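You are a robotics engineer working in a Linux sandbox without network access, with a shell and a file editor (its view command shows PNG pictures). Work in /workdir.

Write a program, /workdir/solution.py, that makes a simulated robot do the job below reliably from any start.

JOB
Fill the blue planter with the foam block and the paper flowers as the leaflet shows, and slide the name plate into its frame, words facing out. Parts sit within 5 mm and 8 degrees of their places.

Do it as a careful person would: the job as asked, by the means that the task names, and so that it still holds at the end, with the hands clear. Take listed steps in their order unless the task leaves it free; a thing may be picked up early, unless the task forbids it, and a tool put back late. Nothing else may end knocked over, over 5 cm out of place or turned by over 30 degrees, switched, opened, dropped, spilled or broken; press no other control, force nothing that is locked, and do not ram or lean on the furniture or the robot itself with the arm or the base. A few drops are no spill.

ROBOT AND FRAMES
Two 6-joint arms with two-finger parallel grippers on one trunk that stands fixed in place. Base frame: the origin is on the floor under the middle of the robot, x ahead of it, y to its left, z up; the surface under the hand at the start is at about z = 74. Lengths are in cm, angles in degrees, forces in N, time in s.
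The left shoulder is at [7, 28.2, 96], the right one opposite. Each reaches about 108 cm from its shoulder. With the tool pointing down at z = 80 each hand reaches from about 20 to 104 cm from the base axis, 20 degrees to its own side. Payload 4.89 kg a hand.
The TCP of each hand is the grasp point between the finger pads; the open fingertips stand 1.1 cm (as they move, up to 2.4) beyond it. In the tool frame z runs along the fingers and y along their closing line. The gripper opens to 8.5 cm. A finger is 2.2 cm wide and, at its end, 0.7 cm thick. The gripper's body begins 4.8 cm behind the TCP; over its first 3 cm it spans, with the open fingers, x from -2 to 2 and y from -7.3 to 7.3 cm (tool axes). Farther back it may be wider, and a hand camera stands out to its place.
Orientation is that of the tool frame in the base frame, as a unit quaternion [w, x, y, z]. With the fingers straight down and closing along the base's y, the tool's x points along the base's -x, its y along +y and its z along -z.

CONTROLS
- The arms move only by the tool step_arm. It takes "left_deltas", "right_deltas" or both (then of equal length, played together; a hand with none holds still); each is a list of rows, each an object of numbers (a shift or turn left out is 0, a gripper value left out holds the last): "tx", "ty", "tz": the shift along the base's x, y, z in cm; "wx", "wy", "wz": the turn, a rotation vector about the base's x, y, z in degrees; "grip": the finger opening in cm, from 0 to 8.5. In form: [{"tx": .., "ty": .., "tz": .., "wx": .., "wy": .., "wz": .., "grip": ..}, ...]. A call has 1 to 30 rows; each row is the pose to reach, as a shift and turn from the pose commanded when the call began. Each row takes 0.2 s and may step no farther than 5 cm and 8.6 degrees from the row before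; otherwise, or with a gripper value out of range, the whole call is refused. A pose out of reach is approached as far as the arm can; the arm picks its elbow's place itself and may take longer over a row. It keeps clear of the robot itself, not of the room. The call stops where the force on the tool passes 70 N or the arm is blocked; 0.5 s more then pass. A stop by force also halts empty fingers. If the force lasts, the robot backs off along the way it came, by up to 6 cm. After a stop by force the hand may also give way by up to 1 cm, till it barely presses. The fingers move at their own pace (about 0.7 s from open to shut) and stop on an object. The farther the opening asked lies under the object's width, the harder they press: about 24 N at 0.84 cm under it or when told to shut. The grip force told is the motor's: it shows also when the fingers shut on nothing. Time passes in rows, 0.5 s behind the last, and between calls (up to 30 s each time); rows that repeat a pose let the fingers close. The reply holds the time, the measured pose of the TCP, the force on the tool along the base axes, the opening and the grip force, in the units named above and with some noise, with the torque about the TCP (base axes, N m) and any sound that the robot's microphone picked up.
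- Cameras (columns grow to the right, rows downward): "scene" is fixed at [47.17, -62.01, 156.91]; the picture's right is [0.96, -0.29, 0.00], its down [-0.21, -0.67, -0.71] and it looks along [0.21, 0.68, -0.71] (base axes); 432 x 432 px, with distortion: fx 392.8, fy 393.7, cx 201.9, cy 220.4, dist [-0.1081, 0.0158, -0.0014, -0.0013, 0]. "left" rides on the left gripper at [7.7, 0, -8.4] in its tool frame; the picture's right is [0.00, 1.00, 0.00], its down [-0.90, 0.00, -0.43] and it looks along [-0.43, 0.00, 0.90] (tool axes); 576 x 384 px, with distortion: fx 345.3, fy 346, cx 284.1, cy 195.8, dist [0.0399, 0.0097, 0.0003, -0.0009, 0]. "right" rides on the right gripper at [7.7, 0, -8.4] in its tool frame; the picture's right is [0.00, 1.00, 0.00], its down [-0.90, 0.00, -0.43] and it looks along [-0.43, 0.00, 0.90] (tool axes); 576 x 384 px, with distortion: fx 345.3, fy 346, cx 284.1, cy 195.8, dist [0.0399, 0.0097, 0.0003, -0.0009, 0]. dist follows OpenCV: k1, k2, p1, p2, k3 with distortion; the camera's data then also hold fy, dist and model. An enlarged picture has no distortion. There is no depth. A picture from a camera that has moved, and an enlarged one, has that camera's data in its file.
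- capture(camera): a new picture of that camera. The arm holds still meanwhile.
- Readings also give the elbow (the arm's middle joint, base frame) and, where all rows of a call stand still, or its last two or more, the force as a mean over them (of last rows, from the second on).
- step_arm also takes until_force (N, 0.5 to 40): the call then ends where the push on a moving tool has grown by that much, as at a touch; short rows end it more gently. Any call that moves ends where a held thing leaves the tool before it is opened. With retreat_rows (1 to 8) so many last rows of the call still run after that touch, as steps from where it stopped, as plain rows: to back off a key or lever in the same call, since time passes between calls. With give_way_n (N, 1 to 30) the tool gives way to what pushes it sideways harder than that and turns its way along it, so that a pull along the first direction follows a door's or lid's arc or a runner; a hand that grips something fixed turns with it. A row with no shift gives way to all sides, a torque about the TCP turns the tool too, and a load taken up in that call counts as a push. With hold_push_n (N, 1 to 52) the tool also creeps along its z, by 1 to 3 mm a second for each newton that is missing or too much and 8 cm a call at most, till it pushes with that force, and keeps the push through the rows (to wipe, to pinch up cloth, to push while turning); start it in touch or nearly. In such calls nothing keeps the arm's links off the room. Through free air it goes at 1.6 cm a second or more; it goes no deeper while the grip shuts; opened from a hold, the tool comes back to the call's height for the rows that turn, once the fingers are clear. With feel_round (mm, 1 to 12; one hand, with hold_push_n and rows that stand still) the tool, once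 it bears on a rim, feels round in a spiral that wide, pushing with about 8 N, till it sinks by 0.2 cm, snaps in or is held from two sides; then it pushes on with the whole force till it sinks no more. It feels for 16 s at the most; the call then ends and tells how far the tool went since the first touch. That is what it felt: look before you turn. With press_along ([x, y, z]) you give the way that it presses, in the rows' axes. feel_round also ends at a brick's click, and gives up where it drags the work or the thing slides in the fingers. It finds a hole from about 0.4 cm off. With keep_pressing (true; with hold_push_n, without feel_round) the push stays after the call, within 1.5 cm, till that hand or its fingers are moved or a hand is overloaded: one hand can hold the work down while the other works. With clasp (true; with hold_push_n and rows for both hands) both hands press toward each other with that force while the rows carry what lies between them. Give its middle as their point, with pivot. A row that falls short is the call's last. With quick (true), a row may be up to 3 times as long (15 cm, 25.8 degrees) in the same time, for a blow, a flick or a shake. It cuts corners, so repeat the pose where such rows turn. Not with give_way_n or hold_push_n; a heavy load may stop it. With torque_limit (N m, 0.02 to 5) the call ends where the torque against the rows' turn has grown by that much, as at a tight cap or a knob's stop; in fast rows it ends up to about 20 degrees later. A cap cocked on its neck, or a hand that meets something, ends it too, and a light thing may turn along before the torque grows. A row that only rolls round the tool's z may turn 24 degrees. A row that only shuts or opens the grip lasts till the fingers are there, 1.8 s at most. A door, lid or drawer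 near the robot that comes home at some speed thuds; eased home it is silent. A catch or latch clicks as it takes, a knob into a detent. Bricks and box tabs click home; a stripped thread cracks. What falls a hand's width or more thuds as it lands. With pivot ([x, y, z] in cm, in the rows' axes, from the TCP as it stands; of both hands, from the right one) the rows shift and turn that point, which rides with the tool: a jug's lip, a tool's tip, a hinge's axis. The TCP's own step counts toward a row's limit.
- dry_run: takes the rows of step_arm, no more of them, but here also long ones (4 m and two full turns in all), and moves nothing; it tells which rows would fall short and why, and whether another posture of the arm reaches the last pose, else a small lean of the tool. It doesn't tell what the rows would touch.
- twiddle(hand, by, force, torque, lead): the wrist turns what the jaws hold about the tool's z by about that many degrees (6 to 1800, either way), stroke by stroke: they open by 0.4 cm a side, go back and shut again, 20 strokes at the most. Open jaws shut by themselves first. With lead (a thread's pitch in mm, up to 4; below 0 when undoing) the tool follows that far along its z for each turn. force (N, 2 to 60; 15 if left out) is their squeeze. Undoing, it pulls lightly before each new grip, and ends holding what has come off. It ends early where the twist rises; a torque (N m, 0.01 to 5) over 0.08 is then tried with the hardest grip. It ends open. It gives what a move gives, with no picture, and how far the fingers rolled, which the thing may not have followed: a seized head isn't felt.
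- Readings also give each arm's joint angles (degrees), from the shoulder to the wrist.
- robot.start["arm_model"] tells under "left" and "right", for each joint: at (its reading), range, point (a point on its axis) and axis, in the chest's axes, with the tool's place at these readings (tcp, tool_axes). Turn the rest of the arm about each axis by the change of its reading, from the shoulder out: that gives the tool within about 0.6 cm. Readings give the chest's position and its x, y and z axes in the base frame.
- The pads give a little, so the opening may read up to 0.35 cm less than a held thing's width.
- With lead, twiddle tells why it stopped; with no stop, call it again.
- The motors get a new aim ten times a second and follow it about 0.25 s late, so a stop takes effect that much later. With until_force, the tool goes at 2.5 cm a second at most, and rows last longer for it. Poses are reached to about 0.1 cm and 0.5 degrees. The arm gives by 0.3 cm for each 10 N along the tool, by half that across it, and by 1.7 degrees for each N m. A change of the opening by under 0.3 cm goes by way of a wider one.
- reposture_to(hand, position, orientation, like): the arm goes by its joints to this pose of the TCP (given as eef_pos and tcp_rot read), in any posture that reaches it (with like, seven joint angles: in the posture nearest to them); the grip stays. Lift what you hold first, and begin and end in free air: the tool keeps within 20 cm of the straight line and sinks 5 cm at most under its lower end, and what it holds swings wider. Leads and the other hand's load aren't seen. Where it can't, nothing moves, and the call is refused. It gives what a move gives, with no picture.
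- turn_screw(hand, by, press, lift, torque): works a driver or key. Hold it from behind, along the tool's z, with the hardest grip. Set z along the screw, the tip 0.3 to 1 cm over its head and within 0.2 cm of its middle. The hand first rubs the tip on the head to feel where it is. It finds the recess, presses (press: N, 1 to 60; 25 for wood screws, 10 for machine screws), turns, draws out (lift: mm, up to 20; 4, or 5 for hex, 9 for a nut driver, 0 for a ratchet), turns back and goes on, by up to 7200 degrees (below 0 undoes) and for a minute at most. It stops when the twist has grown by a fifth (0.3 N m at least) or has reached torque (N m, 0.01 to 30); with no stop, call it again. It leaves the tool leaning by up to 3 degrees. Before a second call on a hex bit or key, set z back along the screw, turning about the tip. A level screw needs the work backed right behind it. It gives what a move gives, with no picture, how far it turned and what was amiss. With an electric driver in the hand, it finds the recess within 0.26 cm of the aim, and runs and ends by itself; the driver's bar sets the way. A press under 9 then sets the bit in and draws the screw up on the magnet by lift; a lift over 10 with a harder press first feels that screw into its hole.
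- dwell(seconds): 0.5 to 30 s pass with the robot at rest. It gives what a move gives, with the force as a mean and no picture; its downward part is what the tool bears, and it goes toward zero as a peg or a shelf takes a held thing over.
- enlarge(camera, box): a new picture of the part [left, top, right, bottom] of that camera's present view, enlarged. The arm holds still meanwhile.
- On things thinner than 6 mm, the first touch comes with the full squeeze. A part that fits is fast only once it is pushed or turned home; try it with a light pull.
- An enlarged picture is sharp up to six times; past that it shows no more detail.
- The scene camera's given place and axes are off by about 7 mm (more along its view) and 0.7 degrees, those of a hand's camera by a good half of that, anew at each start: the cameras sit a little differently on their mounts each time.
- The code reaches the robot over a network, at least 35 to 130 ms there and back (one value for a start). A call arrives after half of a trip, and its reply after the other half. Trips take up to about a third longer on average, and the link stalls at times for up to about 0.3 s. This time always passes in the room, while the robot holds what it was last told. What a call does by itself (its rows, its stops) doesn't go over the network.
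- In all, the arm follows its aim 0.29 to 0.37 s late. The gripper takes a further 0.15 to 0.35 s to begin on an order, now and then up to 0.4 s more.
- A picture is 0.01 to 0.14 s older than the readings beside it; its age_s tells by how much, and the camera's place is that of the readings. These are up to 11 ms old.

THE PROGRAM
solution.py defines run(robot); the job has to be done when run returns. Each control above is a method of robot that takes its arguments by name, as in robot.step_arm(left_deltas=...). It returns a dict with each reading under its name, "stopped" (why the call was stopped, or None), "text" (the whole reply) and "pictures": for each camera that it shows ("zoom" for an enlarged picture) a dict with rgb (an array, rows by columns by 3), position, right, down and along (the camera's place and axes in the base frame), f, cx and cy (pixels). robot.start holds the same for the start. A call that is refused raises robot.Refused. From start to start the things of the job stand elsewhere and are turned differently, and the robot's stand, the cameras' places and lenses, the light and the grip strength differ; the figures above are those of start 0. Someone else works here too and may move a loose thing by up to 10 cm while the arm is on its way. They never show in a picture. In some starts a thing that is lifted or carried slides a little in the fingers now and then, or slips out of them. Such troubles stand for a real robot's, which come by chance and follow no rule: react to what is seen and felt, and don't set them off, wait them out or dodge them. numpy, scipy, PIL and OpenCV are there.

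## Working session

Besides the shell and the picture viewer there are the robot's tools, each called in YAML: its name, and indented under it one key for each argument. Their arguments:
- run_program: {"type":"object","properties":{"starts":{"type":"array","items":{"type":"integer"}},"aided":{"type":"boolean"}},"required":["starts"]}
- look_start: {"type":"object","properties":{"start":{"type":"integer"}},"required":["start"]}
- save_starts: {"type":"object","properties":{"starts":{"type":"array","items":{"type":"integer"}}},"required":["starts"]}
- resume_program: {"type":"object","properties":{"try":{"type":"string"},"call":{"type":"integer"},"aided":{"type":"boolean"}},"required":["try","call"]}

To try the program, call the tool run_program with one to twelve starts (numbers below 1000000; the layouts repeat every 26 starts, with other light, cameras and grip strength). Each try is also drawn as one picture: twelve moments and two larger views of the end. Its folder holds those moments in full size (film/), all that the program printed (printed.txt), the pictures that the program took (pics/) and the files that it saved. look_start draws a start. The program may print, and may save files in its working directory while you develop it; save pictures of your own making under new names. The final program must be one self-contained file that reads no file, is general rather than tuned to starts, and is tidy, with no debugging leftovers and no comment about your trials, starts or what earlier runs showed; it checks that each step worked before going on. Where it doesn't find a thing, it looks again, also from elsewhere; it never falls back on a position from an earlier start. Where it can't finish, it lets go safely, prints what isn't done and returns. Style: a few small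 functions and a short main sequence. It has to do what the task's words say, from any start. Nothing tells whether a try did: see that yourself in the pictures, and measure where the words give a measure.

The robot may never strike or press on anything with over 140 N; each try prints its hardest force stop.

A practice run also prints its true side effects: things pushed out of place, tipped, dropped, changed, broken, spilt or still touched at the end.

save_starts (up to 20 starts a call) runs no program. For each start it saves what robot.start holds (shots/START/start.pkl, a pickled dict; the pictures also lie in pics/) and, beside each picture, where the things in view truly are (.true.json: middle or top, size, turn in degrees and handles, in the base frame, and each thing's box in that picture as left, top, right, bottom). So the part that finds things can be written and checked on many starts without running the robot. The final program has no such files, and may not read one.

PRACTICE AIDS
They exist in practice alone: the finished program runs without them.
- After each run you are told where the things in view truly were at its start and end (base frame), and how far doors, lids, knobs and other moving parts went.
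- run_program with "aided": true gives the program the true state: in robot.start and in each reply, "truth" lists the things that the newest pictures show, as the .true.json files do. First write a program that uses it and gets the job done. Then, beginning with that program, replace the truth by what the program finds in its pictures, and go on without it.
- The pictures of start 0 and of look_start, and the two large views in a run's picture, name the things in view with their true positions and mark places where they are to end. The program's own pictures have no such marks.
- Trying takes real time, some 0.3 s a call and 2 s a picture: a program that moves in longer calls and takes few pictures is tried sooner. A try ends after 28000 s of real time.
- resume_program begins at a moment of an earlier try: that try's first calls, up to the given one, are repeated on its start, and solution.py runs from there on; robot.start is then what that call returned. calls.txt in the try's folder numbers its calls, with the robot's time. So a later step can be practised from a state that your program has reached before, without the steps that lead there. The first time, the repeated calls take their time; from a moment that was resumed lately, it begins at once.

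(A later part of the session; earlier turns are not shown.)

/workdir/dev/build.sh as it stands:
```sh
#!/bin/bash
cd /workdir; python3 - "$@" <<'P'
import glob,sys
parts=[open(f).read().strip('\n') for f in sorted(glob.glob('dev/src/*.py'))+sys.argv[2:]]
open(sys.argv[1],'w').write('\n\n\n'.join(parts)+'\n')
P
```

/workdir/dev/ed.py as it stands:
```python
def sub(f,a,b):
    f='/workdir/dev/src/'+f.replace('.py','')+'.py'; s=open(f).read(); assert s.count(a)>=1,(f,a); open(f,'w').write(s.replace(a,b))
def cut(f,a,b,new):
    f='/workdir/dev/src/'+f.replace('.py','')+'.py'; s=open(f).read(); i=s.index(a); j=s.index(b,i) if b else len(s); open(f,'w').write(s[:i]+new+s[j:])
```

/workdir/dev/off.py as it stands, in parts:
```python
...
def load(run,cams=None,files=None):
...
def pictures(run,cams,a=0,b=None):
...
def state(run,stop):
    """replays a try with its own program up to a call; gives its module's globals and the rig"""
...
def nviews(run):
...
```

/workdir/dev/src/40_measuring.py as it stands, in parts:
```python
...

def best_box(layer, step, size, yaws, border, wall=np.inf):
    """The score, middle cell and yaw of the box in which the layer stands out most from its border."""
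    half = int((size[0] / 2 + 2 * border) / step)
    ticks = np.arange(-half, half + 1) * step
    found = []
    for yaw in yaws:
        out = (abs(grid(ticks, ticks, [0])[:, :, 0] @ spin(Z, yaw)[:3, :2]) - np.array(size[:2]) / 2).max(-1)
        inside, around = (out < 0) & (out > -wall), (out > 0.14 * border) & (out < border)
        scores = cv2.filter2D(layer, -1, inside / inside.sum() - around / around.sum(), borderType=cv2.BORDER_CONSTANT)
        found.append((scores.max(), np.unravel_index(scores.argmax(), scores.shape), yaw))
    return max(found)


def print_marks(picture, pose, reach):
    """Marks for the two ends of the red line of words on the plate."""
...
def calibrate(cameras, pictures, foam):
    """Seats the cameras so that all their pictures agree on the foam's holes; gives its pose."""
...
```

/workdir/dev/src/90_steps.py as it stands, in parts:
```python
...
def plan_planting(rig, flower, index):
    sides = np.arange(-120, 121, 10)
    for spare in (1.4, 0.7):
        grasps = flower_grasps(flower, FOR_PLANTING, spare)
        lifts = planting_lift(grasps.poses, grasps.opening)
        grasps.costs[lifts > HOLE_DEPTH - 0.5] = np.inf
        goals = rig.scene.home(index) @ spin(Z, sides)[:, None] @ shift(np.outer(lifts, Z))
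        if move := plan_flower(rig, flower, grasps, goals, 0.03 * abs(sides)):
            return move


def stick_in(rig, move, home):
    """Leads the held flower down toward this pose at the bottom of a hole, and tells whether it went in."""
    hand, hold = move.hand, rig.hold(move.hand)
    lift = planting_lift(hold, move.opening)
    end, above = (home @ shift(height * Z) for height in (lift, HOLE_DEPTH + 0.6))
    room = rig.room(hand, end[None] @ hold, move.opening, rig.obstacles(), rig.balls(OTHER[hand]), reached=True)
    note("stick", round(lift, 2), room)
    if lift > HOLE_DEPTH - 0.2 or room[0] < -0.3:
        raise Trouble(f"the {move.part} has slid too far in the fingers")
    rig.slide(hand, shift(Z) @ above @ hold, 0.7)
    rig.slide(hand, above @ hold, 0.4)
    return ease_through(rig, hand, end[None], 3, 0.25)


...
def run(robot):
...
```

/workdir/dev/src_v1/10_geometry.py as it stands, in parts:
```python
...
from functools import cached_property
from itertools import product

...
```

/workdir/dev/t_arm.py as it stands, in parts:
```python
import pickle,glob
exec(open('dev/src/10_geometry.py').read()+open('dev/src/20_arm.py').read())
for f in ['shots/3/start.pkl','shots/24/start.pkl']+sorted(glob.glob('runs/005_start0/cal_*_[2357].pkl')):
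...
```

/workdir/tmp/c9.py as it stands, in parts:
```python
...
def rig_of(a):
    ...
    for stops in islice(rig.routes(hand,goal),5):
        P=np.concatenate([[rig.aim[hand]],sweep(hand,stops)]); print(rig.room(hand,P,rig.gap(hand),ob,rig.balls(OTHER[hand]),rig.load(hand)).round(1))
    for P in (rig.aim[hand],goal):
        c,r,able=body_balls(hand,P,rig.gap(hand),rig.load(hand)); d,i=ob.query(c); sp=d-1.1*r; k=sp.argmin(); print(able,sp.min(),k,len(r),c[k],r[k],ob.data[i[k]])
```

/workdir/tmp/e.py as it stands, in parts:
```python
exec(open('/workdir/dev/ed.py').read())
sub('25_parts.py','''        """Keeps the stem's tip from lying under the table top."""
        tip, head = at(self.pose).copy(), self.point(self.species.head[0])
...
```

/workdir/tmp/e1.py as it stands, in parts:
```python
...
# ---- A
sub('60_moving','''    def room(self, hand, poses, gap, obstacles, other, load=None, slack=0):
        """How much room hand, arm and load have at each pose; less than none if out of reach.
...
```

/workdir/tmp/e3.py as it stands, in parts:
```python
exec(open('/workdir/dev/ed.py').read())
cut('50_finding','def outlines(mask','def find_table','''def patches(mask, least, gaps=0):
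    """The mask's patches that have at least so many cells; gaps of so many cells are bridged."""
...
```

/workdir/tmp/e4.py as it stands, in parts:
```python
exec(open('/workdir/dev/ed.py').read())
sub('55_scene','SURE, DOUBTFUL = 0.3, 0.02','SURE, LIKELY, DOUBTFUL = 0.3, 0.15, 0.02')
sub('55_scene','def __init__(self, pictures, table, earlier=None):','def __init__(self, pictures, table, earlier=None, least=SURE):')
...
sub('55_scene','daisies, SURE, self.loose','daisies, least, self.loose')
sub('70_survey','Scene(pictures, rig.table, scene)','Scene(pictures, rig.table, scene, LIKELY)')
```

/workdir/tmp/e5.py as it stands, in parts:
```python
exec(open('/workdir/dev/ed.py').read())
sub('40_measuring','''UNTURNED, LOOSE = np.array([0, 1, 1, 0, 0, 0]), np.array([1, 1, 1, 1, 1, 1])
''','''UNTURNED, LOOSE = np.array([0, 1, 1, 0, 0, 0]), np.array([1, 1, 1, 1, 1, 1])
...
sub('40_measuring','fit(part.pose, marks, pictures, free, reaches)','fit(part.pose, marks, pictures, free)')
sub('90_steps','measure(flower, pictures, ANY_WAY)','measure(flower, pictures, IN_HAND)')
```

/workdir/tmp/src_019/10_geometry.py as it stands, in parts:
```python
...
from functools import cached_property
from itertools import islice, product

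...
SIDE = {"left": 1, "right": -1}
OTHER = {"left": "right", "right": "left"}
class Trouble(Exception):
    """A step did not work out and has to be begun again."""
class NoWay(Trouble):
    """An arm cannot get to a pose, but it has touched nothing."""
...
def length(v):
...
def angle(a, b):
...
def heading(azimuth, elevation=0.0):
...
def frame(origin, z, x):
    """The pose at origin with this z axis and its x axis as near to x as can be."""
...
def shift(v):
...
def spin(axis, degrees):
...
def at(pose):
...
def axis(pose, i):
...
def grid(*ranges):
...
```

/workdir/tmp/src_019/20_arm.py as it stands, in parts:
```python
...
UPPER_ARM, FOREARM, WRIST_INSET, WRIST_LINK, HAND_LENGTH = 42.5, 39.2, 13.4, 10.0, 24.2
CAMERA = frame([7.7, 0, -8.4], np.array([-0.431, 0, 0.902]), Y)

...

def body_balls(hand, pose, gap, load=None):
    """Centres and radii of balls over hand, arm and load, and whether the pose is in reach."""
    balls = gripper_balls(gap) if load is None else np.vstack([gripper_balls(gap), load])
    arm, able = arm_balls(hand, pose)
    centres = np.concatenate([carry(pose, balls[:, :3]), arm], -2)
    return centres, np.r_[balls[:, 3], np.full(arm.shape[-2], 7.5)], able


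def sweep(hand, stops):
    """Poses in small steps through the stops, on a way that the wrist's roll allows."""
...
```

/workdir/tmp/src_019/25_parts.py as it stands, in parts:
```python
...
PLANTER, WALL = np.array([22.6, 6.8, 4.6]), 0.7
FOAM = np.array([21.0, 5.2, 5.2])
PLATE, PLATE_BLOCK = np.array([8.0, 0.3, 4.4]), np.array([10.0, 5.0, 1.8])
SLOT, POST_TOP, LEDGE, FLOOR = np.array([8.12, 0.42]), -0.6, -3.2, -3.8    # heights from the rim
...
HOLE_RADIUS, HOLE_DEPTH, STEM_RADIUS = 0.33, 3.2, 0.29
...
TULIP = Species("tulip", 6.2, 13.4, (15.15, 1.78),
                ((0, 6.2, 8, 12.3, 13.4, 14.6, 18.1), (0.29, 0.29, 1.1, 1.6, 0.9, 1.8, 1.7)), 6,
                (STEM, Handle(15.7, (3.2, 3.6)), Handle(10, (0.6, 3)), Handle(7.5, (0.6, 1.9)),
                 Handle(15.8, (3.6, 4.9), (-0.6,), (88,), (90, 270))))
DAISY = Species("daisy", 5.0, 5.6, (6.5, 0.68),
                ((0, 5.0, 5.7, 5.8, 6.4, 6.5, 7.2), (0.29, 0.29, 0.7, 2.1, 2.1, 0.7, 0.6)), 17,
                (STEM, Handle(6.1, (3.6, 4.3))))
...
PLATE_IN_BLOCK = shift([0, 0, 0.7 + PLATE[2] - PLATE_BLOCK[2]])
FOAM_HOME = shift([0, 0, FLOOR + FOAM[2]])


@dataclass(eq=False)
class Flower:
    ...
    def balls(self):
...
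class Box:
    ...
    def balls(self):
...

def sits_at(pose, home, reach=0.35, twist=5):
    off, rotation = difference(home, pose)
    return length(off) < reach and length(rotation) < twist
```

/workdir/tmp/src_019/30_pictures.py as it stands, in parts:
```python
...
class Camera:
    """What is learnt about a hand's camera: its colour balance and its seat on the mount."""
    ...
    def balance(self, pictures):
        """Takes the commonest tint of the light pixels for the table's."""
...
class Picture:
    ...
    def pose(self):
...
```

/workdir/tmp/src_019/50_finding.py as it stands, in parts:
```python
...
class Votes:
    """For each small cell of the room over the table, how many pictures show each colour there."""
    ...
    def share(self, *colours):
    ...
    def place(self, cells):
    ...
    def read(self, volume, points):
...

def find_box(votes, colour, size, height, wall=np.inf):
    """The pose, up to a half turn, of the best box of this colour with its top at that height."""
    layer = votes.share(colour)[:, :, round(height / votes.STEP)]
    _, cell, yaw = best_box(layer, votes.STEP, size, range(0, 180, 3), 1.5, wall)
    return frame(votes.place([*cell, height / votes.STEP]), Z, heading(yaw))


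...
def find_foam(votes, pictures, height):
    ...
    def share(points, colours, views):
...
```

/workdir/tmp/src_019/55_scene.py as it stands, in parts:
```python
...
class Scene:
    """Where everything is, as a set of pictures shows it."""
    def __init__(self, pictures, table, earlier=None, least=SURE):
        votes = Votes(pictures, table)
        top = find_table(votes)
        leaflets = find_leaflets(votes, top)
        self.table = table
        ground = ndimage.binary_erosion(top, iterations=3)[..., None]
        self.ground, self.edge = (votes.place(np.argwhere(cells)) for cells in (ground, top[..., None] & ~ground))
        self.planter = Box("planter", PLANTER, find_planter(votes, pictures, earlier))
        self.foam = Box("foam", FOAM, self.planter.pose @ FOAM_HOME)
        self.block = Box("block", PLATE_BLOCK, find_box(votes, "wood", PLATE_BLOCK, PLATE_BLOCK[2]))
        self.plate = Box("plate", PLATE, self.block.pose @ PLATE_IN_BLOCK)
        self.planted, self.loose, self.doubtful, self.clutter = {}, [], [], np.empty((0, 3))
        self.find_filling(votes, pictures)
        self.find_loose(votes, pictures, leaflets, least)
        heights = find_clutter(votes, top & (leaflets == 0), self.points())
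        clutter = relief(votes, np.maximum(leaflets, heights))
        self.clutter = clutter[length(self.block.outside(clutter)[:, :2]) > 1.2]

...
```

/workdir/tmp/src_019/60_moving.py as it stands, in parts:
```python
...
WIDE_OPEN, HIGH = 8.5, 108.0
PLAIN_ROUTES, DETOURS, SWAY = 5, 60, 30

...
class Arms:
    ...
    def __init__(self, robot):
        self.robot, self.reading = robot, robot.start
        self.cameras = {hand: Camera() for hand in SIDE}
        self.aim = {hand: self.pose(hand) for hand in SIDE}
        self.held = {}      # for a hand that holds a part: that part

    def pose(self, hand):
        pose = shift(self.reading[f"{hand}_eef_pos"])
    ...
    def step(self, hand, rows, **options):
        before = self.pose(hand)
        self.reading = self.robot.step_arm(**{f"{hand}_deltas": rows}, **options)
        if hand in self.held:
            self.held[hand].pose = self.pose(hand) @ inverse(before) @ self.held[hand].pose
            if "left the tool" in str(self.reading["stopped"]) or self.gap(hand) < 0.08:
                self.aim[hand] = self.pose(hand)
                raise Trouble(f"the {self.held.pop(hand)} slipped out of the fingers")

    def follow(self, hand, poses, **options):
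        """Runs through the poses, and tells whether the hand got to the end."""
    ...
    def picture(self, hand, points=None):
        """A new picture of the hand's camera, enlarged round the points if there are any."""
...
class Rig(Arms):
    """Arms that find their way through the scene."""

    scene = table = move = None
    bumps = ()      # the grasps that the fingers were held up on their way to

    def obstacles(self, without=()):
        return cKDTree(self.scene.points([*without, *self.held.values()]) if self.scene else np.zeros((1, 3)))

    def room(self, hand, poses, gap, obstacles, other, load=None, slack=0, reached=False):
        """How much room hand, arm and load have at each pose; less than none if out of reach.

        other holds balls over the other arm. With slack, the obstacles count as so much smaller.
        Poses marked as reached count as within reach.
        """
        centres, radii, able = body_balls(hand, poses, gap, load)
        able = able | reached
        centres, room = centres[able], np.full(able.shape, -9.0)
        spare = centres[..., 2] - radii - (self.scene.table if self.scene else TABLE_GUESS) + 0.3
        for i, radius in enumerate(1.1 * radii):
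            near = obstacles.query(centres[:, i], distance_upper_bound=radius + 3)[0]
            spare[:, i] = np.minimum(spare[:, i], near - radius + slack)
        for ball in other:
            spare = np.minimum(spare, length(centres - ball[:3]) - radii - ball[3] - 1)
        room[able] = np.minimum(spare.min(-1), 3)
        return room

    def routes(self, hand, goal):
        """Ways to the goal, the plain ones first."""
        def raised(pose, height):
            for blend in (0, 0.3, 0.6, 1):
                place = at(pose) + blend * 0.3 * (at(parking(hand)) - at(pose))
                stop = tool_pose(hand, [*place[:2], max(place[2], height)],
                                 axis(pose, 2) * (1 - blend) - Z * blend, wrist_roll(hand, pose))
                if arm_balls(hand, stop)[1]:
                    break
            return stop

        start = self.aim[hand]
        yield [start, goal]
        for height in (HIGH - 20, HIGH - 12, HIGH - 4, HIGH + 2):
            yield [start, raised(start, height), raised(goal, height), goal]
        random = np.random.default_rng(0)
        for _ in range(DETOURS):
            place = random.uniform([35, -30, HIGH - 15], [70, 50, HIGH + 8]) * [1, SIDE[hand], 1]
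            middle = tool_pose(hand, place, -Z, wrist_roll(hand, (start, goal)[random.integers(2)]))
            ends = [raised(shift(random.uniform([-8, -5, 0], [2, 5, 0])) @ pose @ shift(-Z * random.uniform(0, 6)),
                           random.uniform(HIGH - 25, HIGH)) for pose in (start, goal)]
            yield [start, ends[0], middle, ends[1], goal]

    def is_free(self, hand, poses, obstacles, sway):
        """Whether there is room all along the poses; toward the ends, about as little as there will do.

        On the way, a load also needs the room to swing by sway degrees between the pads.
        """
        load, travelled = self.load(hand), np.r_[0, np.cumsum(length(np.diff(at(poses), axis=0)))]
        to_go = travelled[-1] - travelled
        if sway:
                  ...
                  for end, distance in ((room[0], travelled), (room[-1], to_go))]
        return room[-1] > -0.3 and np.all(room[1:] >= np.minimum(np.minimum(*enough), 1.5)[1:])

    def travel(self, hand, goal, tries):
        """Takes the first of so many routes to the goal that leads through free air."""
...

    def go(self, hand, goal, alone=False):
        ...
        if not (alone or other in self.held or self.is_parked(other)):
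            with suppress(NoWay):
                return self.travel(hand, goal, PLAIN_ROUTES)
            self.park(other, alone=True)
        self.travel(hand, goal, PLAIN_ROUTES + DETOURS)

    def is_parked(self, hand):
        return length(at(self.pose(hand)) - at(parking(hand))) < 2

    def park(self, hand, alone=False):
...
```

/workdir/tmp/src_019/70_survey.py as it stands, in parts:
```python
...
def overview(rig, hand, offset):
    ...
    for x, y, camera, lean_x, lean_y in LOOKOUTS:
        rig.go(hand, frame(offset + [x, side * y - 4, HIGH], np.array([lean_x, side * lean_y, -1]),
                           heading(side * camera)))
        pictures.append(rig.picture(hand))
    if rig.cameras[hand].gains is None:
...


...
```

```bash
cd /workdir; cat > tmp/e6.py <<'E'
exec(open('/workdir/dev/ed.py').read())
sub('60_moving','''        self.held = {}      # for a hand that holds a part: that part
''','''        self.held = {}      # for a hand that holds a part: that part
        self.move = None    # the latest move that a part was picked up for
''')
sub('60_moving','scene = table = move = None','scene = table = None')
sub('60_moving','''                self.aim[hand] = self.pose(hand)
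                raise Trouble(f"the {self.held.pop''','''                self.aim[hand], self.held[hand].pose = self.pose(hand), self.move.start
                raise Trouble(f"the {self.held.pop''')
sub('70_survey','''        rig.go(hand, frame(offset + [x, side * y - 4, HIGH], np.array([lean_x, side * lean_y, -1]),
                           heading(side * camera)))
        pictures.append(rig.picture(hand))''','''        with suppress(NoWay):
            rig.go(hand, frame(offset + [x, side * y - 4, HIGH], np.array([lean_x, side * lean_y, -1]),
                               heading(side * camera)))
        pictures.append(rig.picture(hand))''')
sub('60_moving','def is_free(self, hand, poses, obstacles, sway):','def is_free(self, hand, poses, obstacles, margin, sway):')
sub('60_moving','"""Whether there is room all along the poses;','"""Whether there is this margin all along the poses;')
sub('60_moving','np.minimum(np.minimum(*enough), 1.5)','np.minimum(np.minimum(*enough), margin)')
cut('60_moving','    def travel(','    def is_parked','''    def free_ways(self, hand, goal, detours):
        """The poses along routes to the goal that lead through free air, the roomy ones first."""
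        obstacles = self.obstacles()
        demands = [(ROOMY, SWAY, 0)] * (hand in self.held) + [(ROOMY, 0, detours)] + [(NARROW, 0, detours)] * (detours > 0)
        for margin, sway, count in demands:
            for stops in self.routes(hand, goal, count):
                poses = np.concatenate([[self.aim[hand]], sweep(hand, stops)])
                if self.is_free(hand, poses, obstacles, margin, sway):
                    yield np.concatenate([poses[1:], [goal]])

    def travel(self, hand, goal, detours):
        poses = next(self.free_ways(hand, goal, detours), None)
        if poses is not None and self.follow(hand, poses):
            return
        if poses is not None and self.reading["stopped"]:
            raise Trouble(f"the {hand} arm was held up")
        raise NoWay(f"there is no free way for the {hand} arm")

    def go(self, hand, goal, alone=False):
        """Brings the hand to the goal; the other hand makes way if it has to and is empty."""
        other = OTHER[hand]
        if not (alone or other in self.held or self.is_parked(other)):
            with suppress(NoWay):
                return self.travel(hand, goal, 0)
            self.park(other, alone=True)
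        self.travel(hand, goal, DETOURS)

''')
sub('60_moving','''    def routes(self, hand, goal):
        """Ways to the goal, the plain ones first."""''','''    def routes(self, hand, goal, detours):
        """The stops of plain routes to the goal, and then of so many detours."""''')
sub('60_moving','for _ in range(DETOURS):','for _ in range(detours):')
sub('60_moving','random.uniform([-8, -5, 0], [2, 5, 0])','random.uniform([-8, -6, 0], [5, 6, 0])')
sub('60_moving','PLAIN_ROUTES, DETOURS, SWAY = 5, 60, 30','ROOMY, NARROW, DETOURS, SWAY = 1.5, 0.4, 60, 30')
sub('10_geometry','import islice, product','import product')
# the arm's margin
sub('20_arm','def body_balls(hand, pose, gap, load=None):','def body_balls(hand, pose, gap, load=None, girth=ARM_WITH_MARGIN):')
sub('20_arm','np.full(arm.shape[-2], 7.5)','np.full(arm.shape[-2], girth)')
sub('20_arm','CAMERA = frame','ARM_RADIUS, ARM_WITH_MARGIN = 5.8, 7.5\nCAMERA = frame')
sub('60_moving','load=None, slack=0, reached=False):','load=None, slack=0, reached=False, girth=ARM_WITH_MARGIN):')
sub('60_moving','centres, radii, able = body_balls(hand, poses, gap, load)','centres, radii, able = body_balls(hand, poses, gap, load, girth)')
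sub('90_steps','rig.balls(OTHER[hand]), reached=True)','rig.balls(OTHER[hand]),\n                    reached=True, girth=ARM_RADIUS)')
sub('90_steps','''        grasps.costs[lifts > HOLE_DEPTH - 0.5] = np.inf
''','''        grasps.costs += 0.7 * (angle(axis(grasps.poses, 2), -Z) > 62)      # the flower may sag and tilt the hand further
        grasps.costs[lifts > HOLE_DEPTH - 0.5] = np.inf
''')
# the foam's seat
sub('25_parts','''    return length(off) < reach and''','''    return length(off / reach) < 1 and''')
E
python3 tmp/e6.py; cat > tmp/d1.py <<'E'
exec(open('/workdir/tmp/c9.py').read().split("if __name__")[0])
rig,hand,goal=rig_of('161'); t=time.time(); print(len(next(rig.free_ways(hand,goal,60))),time.time()-t)
E
python3 tmp/d1.py; cat > tmp/d2.py <<'E'
exec(open('/workdir/dev/off.py').read())
np.set_printoptions(precision=2,suppress=True,linewidth=220)
from multiprocessing import Pool
note=lambda *a:0
def f(run):
    cams={h:Camera() for h in SIDE}; n=nviews(run); P=pictures(run,cams,0,80)[:n+6]
    for h in SIDE: cams[h].balance([p for p in P[:n] if p.hand==h])
    foam=find_foam(Votes(P[:n],74.),P,5.2); foam=calibrate(list(cams.values()),P,foam)[0]; V=Votes(P,at(foam)[2]-5.2)
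    pickle.dump(({c:V.share(c)[:,:,:12].astype('f2') for c in ('wood','table')},V.seen[:,:,:12]),open(f'tmp/wood_{run.split("start")[1]}.pkl','wb'))
    layer=V.share('wood')[:,:,4].copy(); out=[]
    for k in range(3):
        s,cell,yaw=best_box(layer,0.5,PLATE_BLOCK,range(0,180,3),1.5); p=frame(V.place([*cell,3.6]),Z,heading(yaw))
        pr=max(sum(len(print_marks(q,w@PLATE_IN_BLOCK,1.0)[0])>0 for q in P) for w in (p,p@spin(Z,180)))
        out.append(f'{s:.2f} {at(p)[:2]} {pr}'); layer[max(cell[0]-12,0):cell[0]+12,max(cell[1]-12,0):cell[1]+12]=0
    return run[5:]+' '+' | '.join(out)
with Pool(2) as p:
    for o in p.imap(f,sorted(glob.glob('runs/01[89]_*'))): print(o,flush=True)
E
time python3 tmp/d2.py
```

```text
54 1.1387133598327637
018_start130 0.61 [ 60.  -18.5] 0 | 0.46 [ 73.5 -46. ] 0 | 0.52 [ 75. -38.] 0
018_start133 0.62 [ 57.5 -28. ] 0 | 0.46 [ 72. -25.] 0 | 0.55 [ 80. -28.] 0
018_start136 0.59 [ 59.5 -33. ] 1 | 0.51 [ 75. -54.] 0 | 0.44 [ 72. -30.] 0
018_start137 0.55 [ 63.  -19.5] 0 | 0.46 [ 80.  -44.5] 0 | 0.43 [72.5 21. ] 0
018_start142 0.70 [ 57.  -24.5] 0 | 0.47 [ 75.5 -49.5] 0 | 0.43 [ 71. -23.] 0
018_start143 0.59 [ 55.5 -24. ] 0 | 0.50 [ 75. -49.] 0 | 0.48 [65.5 19.5] 0
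018_start147 0.59 [ 59.5 -28. ] 0 | 0.48 [ 75. -49.] 0 | 0.43 [66.  15.5] 0
018_start148 0.57 [ 68. -11.] 1 | 0.47 [71. 30.] 0 | 0.49 [74. 38.] 0
018_start149 0.54 [ 63. -32.] 0 | 0.50 [ 80. -54.] 0 | 0.42 [ 77. -30.] 0
018_start150 0.66 [ 53.5 -32. ] 0 | 0.47 [ 70.5 -49.5] 0 | 0.44 [59. 16.] 0
018_start151 0.60 [ 63.5 -12.5] 0 | 0.46 [71.5 24. ] 0 | 0.60 [80.  24.5] 0
018_start154 0.65 [ 53.  -31.5] 0 | 0.48 [ 70.5 -49.5] 0 | 0.44 [ 65.  -27.5] 0
019_start158 0.61 [ 55.  -33.5] 0 | 0.51 [ 70.5 -54. ] 0 | 0.48 [ 67.5 -30. ] 0
019_start159 0.61 [ 58.  -27.5] 0 | 0.47 [ 75. -49.] 0 | 0.44 [66.  14.5] 0
019_start161 0.56 [ 63.5 -29. ] 0 | 0.48 [ 79. -56.] 0 | 0.58 [ 80.5 -48. ] 0
019_start165 0.49 [ 70. -54.] 0 | 0.49 [ 58.5 -31.5] 1 | 0.49 [ 69. -30.] 0
019_start168 0.68 [ 56.5 -24.5] 0 | 0.49 [ 75.5 -49.5] 0 | 0.46 [66.  15.5] 0
019_start169 0.59 [ 55.5 -24. ] 0 | 0.48 [ 75.  -49.5] 0 | 0.46 [65.5 19.5] 0
019_start170 0.63 [ 53.  -26.5] 1 | 0.49 [ 61.5 -27.5] 0 | 0.64 [ 70.  -27.5] 0
019_start173 0.61 [ 59.5 -28. ] 0 | 0.47 [ 75. -49.] 0 | 0.43 [66.5 15. ] 0
019_start174 0.56 [ 68. -11.] 1 | 0.46 [ 78.5 -41. ] 0 | 0.53 [ 80. -33.] 0
019_start175 0.57 [ 63. -32.] 0 | 0.50 [ 80.  -53.5] 0 | 0.41 [77.5  8.5] 0
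019_start176 0.63 [ 53.5 -32. ] 0 | 0.48 [ 70. -49.] 0 | 0.45 [ 65.  -27.5] 0
019_start179 0.65 [ 61.5 -17. ] 0 | 0.46 [ 78.5 -46. ] 0 | 0.53 [ 80. -38.] 0
real	4m51.362s
user	9m30.884s
sys	0m1.415s
```

```bash
cd /workdir; cat > tmp/d3.py <<'E'
exec(open('/workdir/dev/off.py').read())
np.set_printoptions(precision=1,suppress=True,linewidth=220)
for f in sorted(glob.glob('tmp/wood_*.pkl')):
    S,seen=pickle.load(open(f,'rb')); L=S['wood'][:,:,4].astype('f4'); out=[]
    for layer in (L-ndimage.grey_opening(L,14),L-ndimage.grey_opening(ndimage.grey_closing(L,3),14)):
        layer=layer.copy()
        for k in range(2):
            s,cell,yaw=best_box(layer,0.5,PLATE_BLOCK,range(0,180,3),1.5); out.append(f'{s:.2f} {np.array(cell)*.5+[30,-72]} {yaw}')
            layer[max(cell[0]-12,0):cell[0]+12,max(cell[1]-12,0):cell[1]+12]=0
    print(f[9:12],' | '.join(out))
E
python3 tmp/d3.py
```

```text
130 0.61 [ 60.  -18.5] 90 | 0.34 [ 73.5 -46. ] 90 | 0.61 [ 60.  -18.5] 90 | 0.26 [ 73.5 -46.5] 90
133 0.62 [ 57.5 -28. ] 84 | 0.39 [ 74.  -56.5] 96 | 0.62 [ 57.5 -28. ] 84 | 0.35 [ 74. -57.] 96
136 0.59 [ 59.5 -33. ] 90 | 0.41 [ 73.  -61.5] 90 | 0.59 [ 59.5 -33. ] 90 | 0.39 [ 75.5 -54. ] 0
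137 0.55 [ 63.  -19.5] 72 | 0.34 [ 79.  -51.5] 102 | 0.55 [ 63.  -19.5] 72 | 0.32 [ 79.5 -51. ] 96
142 0.70 [ 57.  -24.5] 108 | 0.42 [ 73.5 -56.5] 90 | 0.70 [ 57.  -24.5] 108 | 0.34 [ 74.  -56.5] 90
143 0.59 [ 55.5 -24. ] 78 | 0.42 [ 75. -49.] 0 | 0.59 [ 55.5 -24. ] 78 | 0.34 [ 73.  -56.5] 90
147 0.59 [ 59.5 -28. ] 90 | 0.40 [ 75.  -48.5] 0 | 0.59 [ 59.5 -28. ] 90 | 0.35 [ 73.5 -56.5] 90
148 0.57 [ 68. -11.] 72 | 0.37 [ 79. -41.] 102 | 0.57 [ 68. -11.] 72 | 0.29 [ 79. -41.] 102
149 0.54 [ 63. -32.] 66 | 0.48 [ 78.5 -61.5] 90 | 0.54 [ 63. -32.] 66 | 0.49 [ 78.5 -61.5] 90
150 0.66 [ 53.5 -32. ] 78 | 0.33 [ 68.  -56.5] 90 | 0.66 [ 53.5 -32. ] 78 | 0.29 [ 69.5 -58.5] 0
151 0.60 [ 63.5 -12.5] 93 | 0.41 [ 80. -49.] 0 | 0.60 [ 63.5 -12.5] 93 | 0.28 [ 79.  -47.5] 108
154 0.65 [ 53.  -31.5] 72 | 0.36 [ 70.5 -49.5] 0 | 0.65 [ 53.  -31.5] 72 | 0.29 [ 68.  -56.5] 90
158 0.61 [ 55.  -33.5] 90 | 0.46 [ 70.5 -54. ] 0 | 0.61 [ 55.  -33.5] 90 | 0.28 [ 71. -54.] 0
159 0.61 [ 58.  -27.5] 90 | 0.39 [ 74. -56.] 96 | 0.61 [ 58.  -27.5] 90 | 0.38 [ 73.5 -56.5] 90
161 0.56 [ 63.5 -29. ] 72 | 0.48 [ 79.  -56.5] 90 | 0.56 [ 63.5 -29. ] 72 | 0.47 [ 79.  -56.5] 90
165 0.51 [ 58.5 -31.5] 90 | 0.41 [ 68.5 -61. ] 96 | 0.36 [ 70.5 -54. ] 0 | 0.32 [ 58.5 -31. ] 90
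168 0.68 [ 56.5 -24.5] 108 | 0.43 [ 74.  -56.5] 96 | 0.68 [ 56.5 -24.5] 108 | 0.35 [ 74.  -56.5] 96
169 0.59 [ 55.5 -24. ] 78 | 0.41 [ 75.  -49.5] 0 | 0.59 [ 55.5 -24. ] 78 | 0.37 [ 73.  -56.5] 90
170 0.63 [ 53.5 -26.5] 96 | 0.26 [ 65.5 -49.5] 0 | 0.64 [ 53.5 -26.5] 96 | 0.19 [ 65.5 -50. ] 0
173 0.61 [ 59.5 -28. ] 90 | 0.41 [ 73.5 -56.5] 90 | 0.61 [ 59.5 -28. ] 90 | 0.40 [ 73.5 -56.5] 90
174 0.56 [ 68. -11.] 72 | 0.43 [ 79. -41.] 90 | 0.56 [ 68. -11.] 72 | 0.30 [ 79. -41.] 90
175 0.57 [ 63. -32.] 66 | 0.48 [ 78.5 -61.5] 90 | 0.57 [ 63. -32.] 66 | 0.48 [ 78.5 -61.5] 90
176 0.63 [ 53.5 -32. ] 78 | 0.38 [ 70.  -49.5] 0 | 0.63 [ 53.5 -32. ] 78 | 0.33 [ 68.  -56.5] 90
179 0.65 [ 61.5 -17. ] 90 | 0.40 [ 79. -46.] 90 | 0.65 [ 61.5 -17. ] 90 | 0.34 [ 79. -47.] 108
```

```bash
cd /workdir; cat > tmp/d4.py <<'E'
exec(open('/workdir/dev/off.py').read())
np.set_printoptions(precision=1,suppress=True,linewidth=220)
def bb(lin,lout,size=PLATE_BLOCK,step=0.5,border=1.5):
    half = int((size[0] / 2 + 2 * border) / step); ticks = np.arange(-half, half + 1) * step; best=None
    for yaw in range(0,180,3):
        out = (abs(grid(ticks, ticks, [0])[:, :, 0] @ spin(Z, yaw)[:3, :2]) - np.array(size[:2]) / 2).max(-1)
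        i,a=(out<0),(out>0.21)&(out<border)
        s=cv2.filter2D(lin,-1,i/i.sum(),borderType=0)-cv2.filter2D(lout,-1,a/a.sum(),borderType=0); best=s if best is None else np.maximum(best,s)
    c=np.unravel_index(best.argmax(),best.shape); s=best.max(); best[max(c[0]-12,0):c[0]+12,max(c[1]-12,0):c[1]+12]=-9
    return f'{s:.2f} {best.max():.2f} {np.array(c)*.5+[30,-72]}'
for f in sorted(glob.glob('tmp/wood_*.pkl')):
    S,seen=pickle.load(open(f,'rb')); L=S['wood'][:,:,4].astype('f4'); T=S['table'][:,:,4].astype('f4'); H=S['wood'][:,:,9].astype('f4')
    print(f[9:12],' | '.join([bb(L,2*L),bb(L,1-T),bb(L-H,L),bb(L-H,2*L)]))
E
python3 tmp/d4.py
```

```text
130 0.52 0.22 [ 60.  -18.5] | 0.45 0.31 [ 60.  -18.5] | 0.17 0.11 [ 60.  -18.5] | 0.09 0.02 [ 60.  -18.5]
133 0.53 0.28 [ 57.5 -28. ] | 0.45 0.30 [ 58. -28.] | 0.22 0.18 [ 58. -28.] | 0.12 0.09 [ 57.5 -28. ]
136 0.52 0.26 [ 59.5 -33. ] | 0.36 0.31 [ 59.5 -33.5] | 0.27 0.19 [ 60.  -33.5] | 0.19 0.09 [ 60.  -33.5]
137 0.42 0.25 [ 63.  -19.5] | 0.43 0.30 [ 63.  -19.5] | 0.18 0.15 [ 63.  -19.5] | 0.05 0.03 [ 63.  -19.5]
142 0.65 0.22 [ 57.  -24.5] | 0.49 0.30 [ 57.  -24.5] | 0.23 0.19 [ 57.  -24.5] | 0.18 0.07 [ 57.  -24.5]
143 0.53 0.31 [ 55.5 -24. ] | 0.41 0.31 [ 55.5 -24. ] | 0.22 0.15 [ 55.5 -24. ] | 0.16 0.06 [ 55.5 -24. ]
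147 0.51 0.29 [ 59.5 -28. ] | 0.42 0.29 [ 59.5 -28. ] | 0.21 0.15 [ 59.5 -28.5] | 0.12 0.07 [ 59.5 -28.5]
148 0.46 0.24 [ 68. -11.] | 0.41 0.30 [ 68. -11.] | 0.24 0.11 [ 68. -11.] | 0.13 0.03 [ 68. -11.]
149 0.45 0.32 [ 63. -32.] | 0.39 0.29 [ 63. -32.] | 0.24 0.22 [ 78.5 -63. ] | 0.15 0.12 [ 78.5 -63.5]
150 0.58 0.25 [ 53.5 -32. ] | 0.49 0.31 [ 53.5 -32.5] | 0.21 0.15 [ 53.5 -32.5] | 0.12 0.02 [ 53.5 -32.5]
151 0.50 0.21 [ 63.5 -12.5] | 0.47 0.30 [ 63.5 -13. ] | 0.17 0.11 [ 64. -13.] | 0.07 0.05 [ 63.5 -12.5]
154 0.58 0.27 [ 53.  -31.5] | 0.49 0.32 [ 53.  -31.5] | 0.22 0.14 [ 53.  -31.5] | 0.15 0.03 [ 53.  -31.5]
158 0.57 0.30 [ 55.  -33.5] | 0.35 0.34 [ 55.  -33.5] | 0.23 0.18 [ 55.  -33.5] | 0.19 0.05 [ 55.  -33.5]
159 0.53 0.27 [ 57.5 -28. ] | 0.45 0.32 [ 58.  -27.5] | 0.23 0.19 [ 58. -28.] | 0.14 0.09 [ 57.5 -28. ]
161 0.45 0.27 [ 63. -29.] | 0.41 0.30 [ 63.5 -29. ] | 0.23 0.18 [ 63.5 -29. ] | 0.12 0.08 [ 63.5 -29. ]
165 0.34 0.23 [ 58.5 -31. ] | 0.31 0.31 [61. 10.] | 0.18 0.11 [ 71. -64.] | 0.05 0.02 [ 71. -64.]
168 0.64 0.26 [ 56.5 -24.5] | 0.47 0.31 [ 56.5 -24.5] | 0.22 0.20 [ 56.5 -24.5] | 0.18 0.08 [ 56.5 -24.5]
169 0.54 0.30 [ 55.5 -24. ] | 0.41 0.29 [ 55.5 -24. ] | 0.22 0.12 [ 55.5 -24.5] | 0.16 0.04 [ 55.5 -24. ]
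170 0.57 0.27 [ 53.  -26.5] | 0.42 0.29 [ 53.  -26.5] | 0.22 0.13 [ 53.  -26.5] | 0.17 0.01 [ 53.  -26.5]
173 0.52 0.29 [ 59.5 -28. ] | 0.45 0.29 [ 59.5 -28. ] | 0.23 0.16 [ 60.  -28.5] | 0.13 0.08 [ 59.5 -28.5]
174 0.44 0.24 [ 68. -11.] | 0.41 0.30 [ 68. -11.] | 0.23 0.11 [ 68. -11.] | 0.11 0.04 [ 68. -11.]
175 0.45 0.30 [ 63. -32.] | 0.41 0.31 [ 63. -32.] | 0.21 0.19 [ 78.5 -63. ] | 0.12 0.08 [ 78.5 -63.5]
176 0.55 0.29 [ 53.5 -32. ] | 0.48 0.31 [ 53.5 -32. ] | 0.19 0.15 [ 53.5 -32. ] | 0.11 0.03 [ 53.5 -32. ]
179 0.55 0.22 [ 61.5 -17. ] | 0.53 0.29 [ 61.5 -17. ] | 0.20 0.10 [ 61.5 -17.5] | 0.10 0.05 [ 61.5 -17. ]
```

```bash
cd /workdir; cat > tmp/e7.py <<'E'
exec(open('/workdir/dev/ed.py').read())
sub('40_measuring','''def best_box(layer, step, size, yaws, border, wall=np.inf):
    """The score, middle cell and yaw of the box in which the layer stands out most from its border."""''','''def best_box(layer, step, size, yaws, border, wall=np.inf, contrast=1):
    """The score, middle cell and yaw of the box in which the layer stands out most from its border."""''')
sub('40_measuring','''        scores = cv2.filter2D(layer, -1, inside / inside.sum() - around / around.sum(), borderType=cv2.BORDER_CONSTANT)
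''','''        kernel = inside / inside.sum() - contrast * around / around.sum()
        scores = cv2.filter2D(layer, -1, kernel, borderType=cv2.BORDER_CONSTANT)
''')
sub('50_finding','def find_box(votes, colour, size, height, wall=np.inf):','def find_box(votes, colour, size, height, **shape):')
sub('50_finding','range(0, 180, 3), 1.5, wall)','range(0, 180, 3), 1.5, **shape)')
sub('55_scene','PLATE_BLOCK, PLATE_BLOCK[2]))','PLATE_BLOCK, PLATE_BLOCK[2], contrast=2))')
E
python3 tmp/e7.py; cat runs/01[4-9]*/log.txt 2>/dev/null | grep " pick " | awk '{print ($3=="plate"||$3=="foam"||$3=="planter")?$3:$4}' | sort | uniq -c; grep -H "slipped" runs/01[4-9]*/log.txt | sed 's/.*start\([0-9]*\).*TROUBLE the \(.*\) slipped.*/\1 \2/' | awk '{a[$1]=a[$1]" "$NF} END{for(k in a) printf "%s:%s; ",k,a[k]}'; echo; grep -h -B3 "slipped" runs/019*/log.txt | grep "robot:\|gap" | cut -c1-60 | paste - - | head -20
```

```text
    195 daisy
     63 foam
     14 planter
     61 plate
   1468 tulip
29: tulip tulip; 66: plate; 69: tulip; 75: tulip tulip tulip; 103: daisy; 116: tulip tulip; 136: tulip; 147: daisy daisy; 149: tulip daisy; 150: tulip daisy; 154: daisy; 159: tulip tulip daisy; 161: tulip; 173: tulip tulip tulip tulip; 174: tulip tulip tulip; 179: tulip tulip; 
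[164] gap 0.61 [ 0.05 -0.04 -0.01]	[165]   robot: None ['heard: thud']
[289] gap 0.6 [ 0.02 -0.03  0.05]	[290]   robot: stopped in row 8 (left hand): the held thing 
[400] gap 0.59 [ 0.06  0.1  -0.05]	[401]   robot: stopped in row 15 (right hand): the held thin
[298] gap 0.59 [-0.   -0.03  0.03]	[299]   robot: stopped in row 8 (right hand): the held thing
[156] gap 0.62 [-0.06 -0.04  0.04]	[157]   robot: stopped in row 11 (left hand): the held thing
[279] gap 0.58 [-0.05  0.    0.02]	[280]   robot: stopped in row 15 (right hand): the held thin
[409] gap 0.6 [ 0.02 -0.02 -0.03]	[410]   robot: stopped in row 11 (right hand): the held thin
[467] gap 0.59 [-0.05  0.07  0.  ]	[468]   robot: stopped in row 9 (right hand): the held thing
[252]   robot: stopped in row 6 (left hand): the force on th	[254] gap 0.58 [-0.05  0.01  0.17]
[257]   robot: stopped in row 11 (left hand): the held thing	[349] gap 0.59 [ 0.05 -0.07  0.09]
[351]   robot: stopped in row 8 (right hand): the held thing	[481] gap 0.61 [ 0.07  0.01 -0.05]
[482]   robot: stopped in row 15 (left hand): the held thing	[257] gap 0.63 [ 0.01 -0.09  0.01]
[259]   robot: stopped in row 8 (left hand): the held thing 	[315] gap 0.6 [-0.04  0.03  0.03]
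[318]   robot: stopped in row 4 (left hand): the held thing 	
```

```bash
cd /workdir; cat > tmp/e8.py <<'E'
exec(open('/workdir/dev/ed.py').read())
sub('25_parts','FOAM_HOME = shift([0, 0, FLOOR + FOAM[2]])\n','FOAM_HOME = shift([0, 0, FLOOR + FOAM[2]])\nSEATED = np.array([0.8, 0.8, 0.35])     # how far from its home a box may seem to be\n')
sub('25_parts','def sits_at(pose, home, reach=0.35, twist=5):','def sits_at(pose, home, reach=SEATED, twist=5):')
E
python3 tmp/e8.py; grep -n "sits_at(" dev/src/*; grep -n "TROUBLE\|scene\|pick" runs/018_start149/log.txt | cut -c1-120 | sed -n 10,26p; sed -n 428,438p runs/018_start149/calls.txt | cut -c1-150
cat > dev/mkstate.py <<'E'
exec(open('/workdir/dev/off.py').read())
run,n=sys.argv[1],int(sys.argv[2]); G,rig,fr=state(run,n); S=rig.scene
d={k:getattr(S,k) for k in ('table','ground','edge','clutter')}
d.update(boxes={k:getattr(S,k).pose for k in ('planter','foam','block','plate')},loose=[(f.species.name,f.colour,f.pose) for f in S.loose],planted={i:(f.species.name,f.colour,f.pose) for i,f in S.planted.items()},
  cams={h:(c.gains,c.seat) for h,c in rig.cameras.items()},lens=pickle.load(open(run+'/start.pkl','rb'))['pictures'])
pickle.dump(d,open('/workdir/tmp/state.pkl','wb')); print(list(fr),len(d['loose']),list(d['planted']))
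E
cat > dev/resume.py <<'E'
_init = Rig.__init__
def _restored(rig, robot):
    import pickle
    d = pickle.load(open("/workdir/tmp/state.pkl", "rb"))
    robot.start["pictures"] = d["lens"]
    _init(rig, robot)
    S = rig.scene = Scene.__new__(Scene); rig.table = d["table"]
    for k in ("table", "ground", "edge", "clutter"): setattr(S, k, d[k])
    for k, size in (("planter", PLANTER), ("foam", FOAM), ("block", PLATE_BLOCK), ("plate", PLATE)): setattr(S, k, Box(k, size, d["boxes"][k]))
    fl = lambda f: Flower(TULIP if f[0] == "tulip" else DAISY, f[1], f[2])
    S.loose, S.planted, S.doubtful = [fl(f) for f in d["loose"]], {i: fl(f) for i, f in d["planted"].items()}, []
    for h, (g, s) in d["cams"].items(): rig.cameras[h].gains, rig.cameras[h].seat = g, s
Rig.__init__ = _restored
E
```

```text
dev/src/25_parts.py:120:def sits_at(pose, home, reach=SEATED, twist=5):
dev/src/55_scene.py:75:        return (measure(flower, pictures, IN_HOLE) and sits_at(flower.pose, self.home(index), 0.45)
dev/src/55_scene.py:79:        return sits_at(self.foam.pose, self.planter.pose @ FOAM_HOME)
dev/src/55_scene.py:82:        return sits_at(self.plate.pose, self.planter.pose @ PLATE_HOME)
dev/src/80_handling.py:110:        if not (seen and sits_at(part.pose, move.start, 1.5, 8)):
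dev/src/90_steps.py:38:             and sits_at(seen.pose, guide.pose, 1.0, 4))
dev/src/90_steps.py:154:    if not (seen and sits_at(box.pose, planter.pose @ fitting.home)):
70:[236] pick orange tulip right 0.45 tool z [ 0.13  0.4  -0.91] grasp [1.89 0.   5.59] [-0.86  0.   -0.52]
74:[247] TROUBLE the orange tulip slipped out of the fingers
83:[290] scene 74.03 planter [ 83.38 -12.    78.63] -97.9 foam [ 83.38 -12.    80.03] [0, 1, 2]
87:[294] pick orange tulip right 0.4 tool z [-0.08  0.42 -0.91] grasp [1.89 0.   5.59] [-0.86  0.   -0.52]
94:[322] pick white daisy right -1.16 tool z [-0.06 -0.11 -0.99] grasp [1.69 0.   4.14] [-0.91  0.   -0.41]
101:[347] pick pink daisy left 0.82 tool z [ 0.17 -0.11 -0.98] grasp [1.69 0.   4.14] [-0.91  0.   -0.41]
105:[356] TROUBLE the pink daisy slipped out of the fingers
114:[400] scene 74.03 planter [ 83.41 -11.99  78.59] -97.8 foam [ 83.41 -11.99  79.99] [0, 1, 2, 3, 4]
118:[404] pick white daisy right -1.1 tool z [ 0.01 -0.13 -0.99] grasp [1.69 0.   4.14] [-0.91  0.   -0.41]
125:[431] TROUBLE a pink daisy is not to be seen
134:[474] scene 74.03 planter [ 83.41 -12.01  78.55] -97.8 foam [ 83.41 -12.01  79.95] [0, 1, 2, 3, 4, 6]
138:[478] TROUBLE a pink daisy is not to be seen
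147:[522] scene 74.03 planter [ 83.42 -11.99  78.55] -97.9 foam [ 83.42 -11.99  79.95] [0, 1, 2, 3, 4, 6]
151:[526] TROUBLE a pink daisy is not to be seen
160:[570] scene 74.03 planter [ 83.42 -12.    78.55] -97.8 foam [ 83.42 -12.    79.95] [0, 1, 2, 3, 4, 6]
164:[574] TROUBLE a pink daisy is not to be seen
173:[618] scene 74.03 planter [ 83.43 -12.    78.55] -97.9 foam [ 83.43 -12.    79.95] [0, 1, 2, 3, 4, 6]
428 1262.6 s enlarge
429 1266.3 s step_arm
430 1268.3 s step_arm
431 1268.4 s enlarge
432 1275.3 s step_arm
433 1280.5 s step_arm
434 1283.7 s step_arm
435 1283.8 s capture
436 1287.6 s step_arm
437 1287.7 s capture
438 1292.9 s step_arm
```

```bash
cd /workdir; cp solution.py tmp/solution_019.py; python3 dev/mkstate.py runs/018_start149 433; dev/build.sh solution.py dev/resume.py dev/rec.py
```

```text
['state', 'run', 'survey', 'overview', 'go', 'travel', 'follow', 'step', 'call'] 0 [0, 1, 2, 3, 4, 6]
```

resume_program:
  try: "018_start149"
  call: 433

```text
start 149: the program ran to its end; ended at 2031 s after 243 calls; force stops 0; side effects: none; picture: runs/020_start149/film.png
truly, at the start (base frame, cm): blue planter middle [83.8, -11.9, 76.3], turned 82.0 degrees; dry foam block middle [65.3, -11.5, 76.6], turned -88.0 degrees; red crepe tulip middle [90.2, -1.5, 75.2], turned 178.0 degrees; yellow crepe tulip middle [82.8, -19.0, 83.8], turned -124.0 degrees; purple crepe tulip middle [64.1, 12.6, 75.2], turned -157.0 degrees; orange crepe tulip middle [57.1, -13.5, 75.2], turned -19.0 degrees; white crepe daisy middle [83.7, -47.4, 75.2], turned -170.0 degrees; pink crepe daisy middle [73.6, -21.5, 75.2], turned -74.0 degrees; white crepe daisy middle [63.4, -47.1, 75.2], turned 156.0 degrees; name plate middle [63.0,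 -32.7, 76.9], turned -114.0 degrees; brass bush middle [69.8, -56.0, 74.9], turned -90.0 degrees; slotted block middle [63.0, -32.7, 74.9], turned -114.0 degrees; black shafted roller middle [80.8, -55.5, 80.8], turned -90.0 degrees; brass bush middle [69.8, -62.0, 74.9], turned -90.0 degrees; silver shafted roller middle [80.8, -62.5, 80.4], turned -90.0 degrees; stem block middle [79.8, -35.0, 75.7], turned -90.0 degrees
truly, at the end (base frame, cm): blue planter middle [83.1, -12.0, 76.3], turned -98.0 degrees; dry foam block middle [83.6, -12.1, 77.4], turned -98.0 degrees; red crepe tulip middle [86.0, -4.0, 85.8], turned -140.0 degrees; yellow crepe tulip middle [85.4, -9.4, 85.8], turned -143.0 degrees; purple crepe tulip middle [84.3, -14.7, 85.8], turned 62.0 degrees; orange crepe tulip middle [83.7, -20.5, 85.8], turned 37.0 degrees; white crepe daisy middle [81.6, -17.3, 80.3], turned 79.0 degrees; pink crepe daisy middle [82.2, -11.9, 80.4], turned 44.0 degrees; white crepe daisy middle [83.0, -6.5, 80.3], turned 79.0 degrees; name plate middle [79.9, -11.5, 77.6], turned -98.0 degrees; slotted block middle [63.0, -32.7, 74.9], turned -114.0 degrees; brass bush middle [69.8, -56.0, 74.9], turned -90.0 degrees
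Looking again, because the pink daisy slipped out of the fingers.
Looking again, because the pink daisy slipped out of the fingers.
The planter is filled.
```

```bash
cd /workdir; cp tmp/solution_019.py solution.py; grep -v "measure .* tulip\|measure white\|measure foam" runs/020_start149/log.txt | cut -c1-150; awk 'length>120{print FILENAME":"FNR": "length}' dev/src/*.py | tr '\n' ' '
```

```text
[43] best planter 367
[43] measure pink daisy 4 moved [  0.05  -0.23   1.04 -11.73 -13.33   0.53] at [ 82.13 -11.6   77.79]
[43] doubtful
[43] scene 74.03 planter [ 83.44 -12.01  78.55] -97.9 foam [ 83.44 -12.01  79.95] [0, 1, 2, 3, 4, 6]
[43] loose pink daisy [ 71.5 -22.5  77.3]
[47] measure plate 141 moved [ 0.01 -0.    0.04  0.    0.09  0.  ] at [ 79.86 -11.52  79.79]
[47] undone ['pink daisy']
[47] pick pink daisy right -4.91 tool z [ 0.75  0.32 -0.58] grasp [1.83 0.   3.26] [-0.98  0.    0.17]
[54] measure pink daisy 33 moved [-0.   -0.02 -0.07 -0.18 -0.   -0.  ] at [ 73.01 -21.95  80.64]
[58] gap 0.57 [ 0.06 -0.02  0.06]
[61]   robot: stopped in row 12 (right hand): the held thing left the tool; the commanded pose is now the measured one ['stopped in row 12 (right hand
[61] TROUBLE the pink daisy slipped out of the fingers
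[104] best planter 356
[104] measure pink daisy 0 moved [ 0. -0.  0.  0.  0. -0.] at [ 82.15 -11.83  76.75]
[104] doubtful
[104] scene 74.03 planter [ 83.43 -12.01  78.55] -98.0 foam [ 83.43 -12.01  79.95] [0, 1, 2, 3, 4, 6]
[104] loose pink daisy [ 71.2 -10.2  75.4]
[108] measure plate 140 moved [-0.01  0.    0.03 -0.    0.04  0.  ] at [ 79.86 -11.5   79.78]
[108] undone ['pink daisy']
[108] pick pink daisy right -0.54 tool z [-0.11  0.06 -0.99] grasp [1.69 0.   4.14] [-0.91  0.   -0.41]
[114] measure pink daisy 51 moved [ 0.    0.04 -0.01 -0.01 -0.    0.  ] at [68.17 -8.34 74.31]
[118] gap 0.64 [ 0.04 -0.02 -0.03]
[119]   robot: stopped in row 15 (right hand): the held thing left the tool; the commanded pose is now the measured one ['stopped in row 15 (right han
[119] TROUBLE the pink daisy slipped out of the fingers
[162] best planter 396
[162] measure pink daisy 0 moved [ 0.  0.  0.  0.  0. -0.] at [ 82.13 -11.82  76.75]
[162] doubtful
[162] scene 74.03 planter [ 83.42 -11.99  78.55] -97.9 foam [ 83.42 -11.99  79.95] [0, 1, 2, 3, 4, 6]
[162] loose pink daisy [71.  -9.3 75.4]
[166] measure plate 141 moved [-0.01  0.    0.07  0.    0.09 -0.  ] at [ 79.85 -11.49  79.82]
[166] undone ['pink daisy']
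[166] pick pink daisy right -0.58 tool z [-0.12  0.03 -0.99] grasp [1.69 0.   4.14] [-0.91  0.   -0.41]
[172] measure pink daisy 51 moved [-0.    0.07 -0.05  0.33 -0.    0.  ] at [67.62 -8.47 74.3 ]
[176] gap 0.59 [ 0.04 -0.05 -0.03]
[183] measure pink daisy 44 moved [-0.02  0.02 -0.02 -0.   -0.25  0.  ] at [ 74.96 -10.86  82.51]
[183] stick 1.51 [0.53]
[186] ease True 9 [ 0.01 -0.05  0.03] [0.2, 0.4, -0.9]
[194] measure pink daisy 32 moved [ 0.   -0.    0.04  0.36  1.1  -0.  ] at [ 82.22 -11.82  76.86]
[236] best planter 326
[236] measure pink daisy 140 moved [-0.   -0.    0.03  0.51 -0.13 -0.  ] at [ 82.09 -11.83  76.86]
[236] doubtful
[236] scene 74.03 planter [ 83.38 -12.01  78.62] -97.8 foam [ 83.38 -12.01  80.02] [0, 1, 2, 3, 4, 5, 6]
[236] loose
[240] measure plate 128 moved [-0.04  0.    0.03 -0.    0.18  0.  ] at [ 79.81 -11.48  79.85]
[240] undone []
[243] cpu 74 robot time 2031.0
dev/src/40_measuring.py:112: 126 dev/src/40_measuring.py:163: 122 dev/src/50_finding.py:82: 121 dev/src/50_finding.py:157: 124 dev/src/55_scene.py:90: 126 dev/src/60_moving.py:167: 123 dev/src/60_moving.py:229: 122 dev/src/70_survey.py:85: 173 dev/src/80_handling.py:103: 139 dev/src/90_steps.py:137: 129 dev/src/90_steps.py:179: 121 
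```

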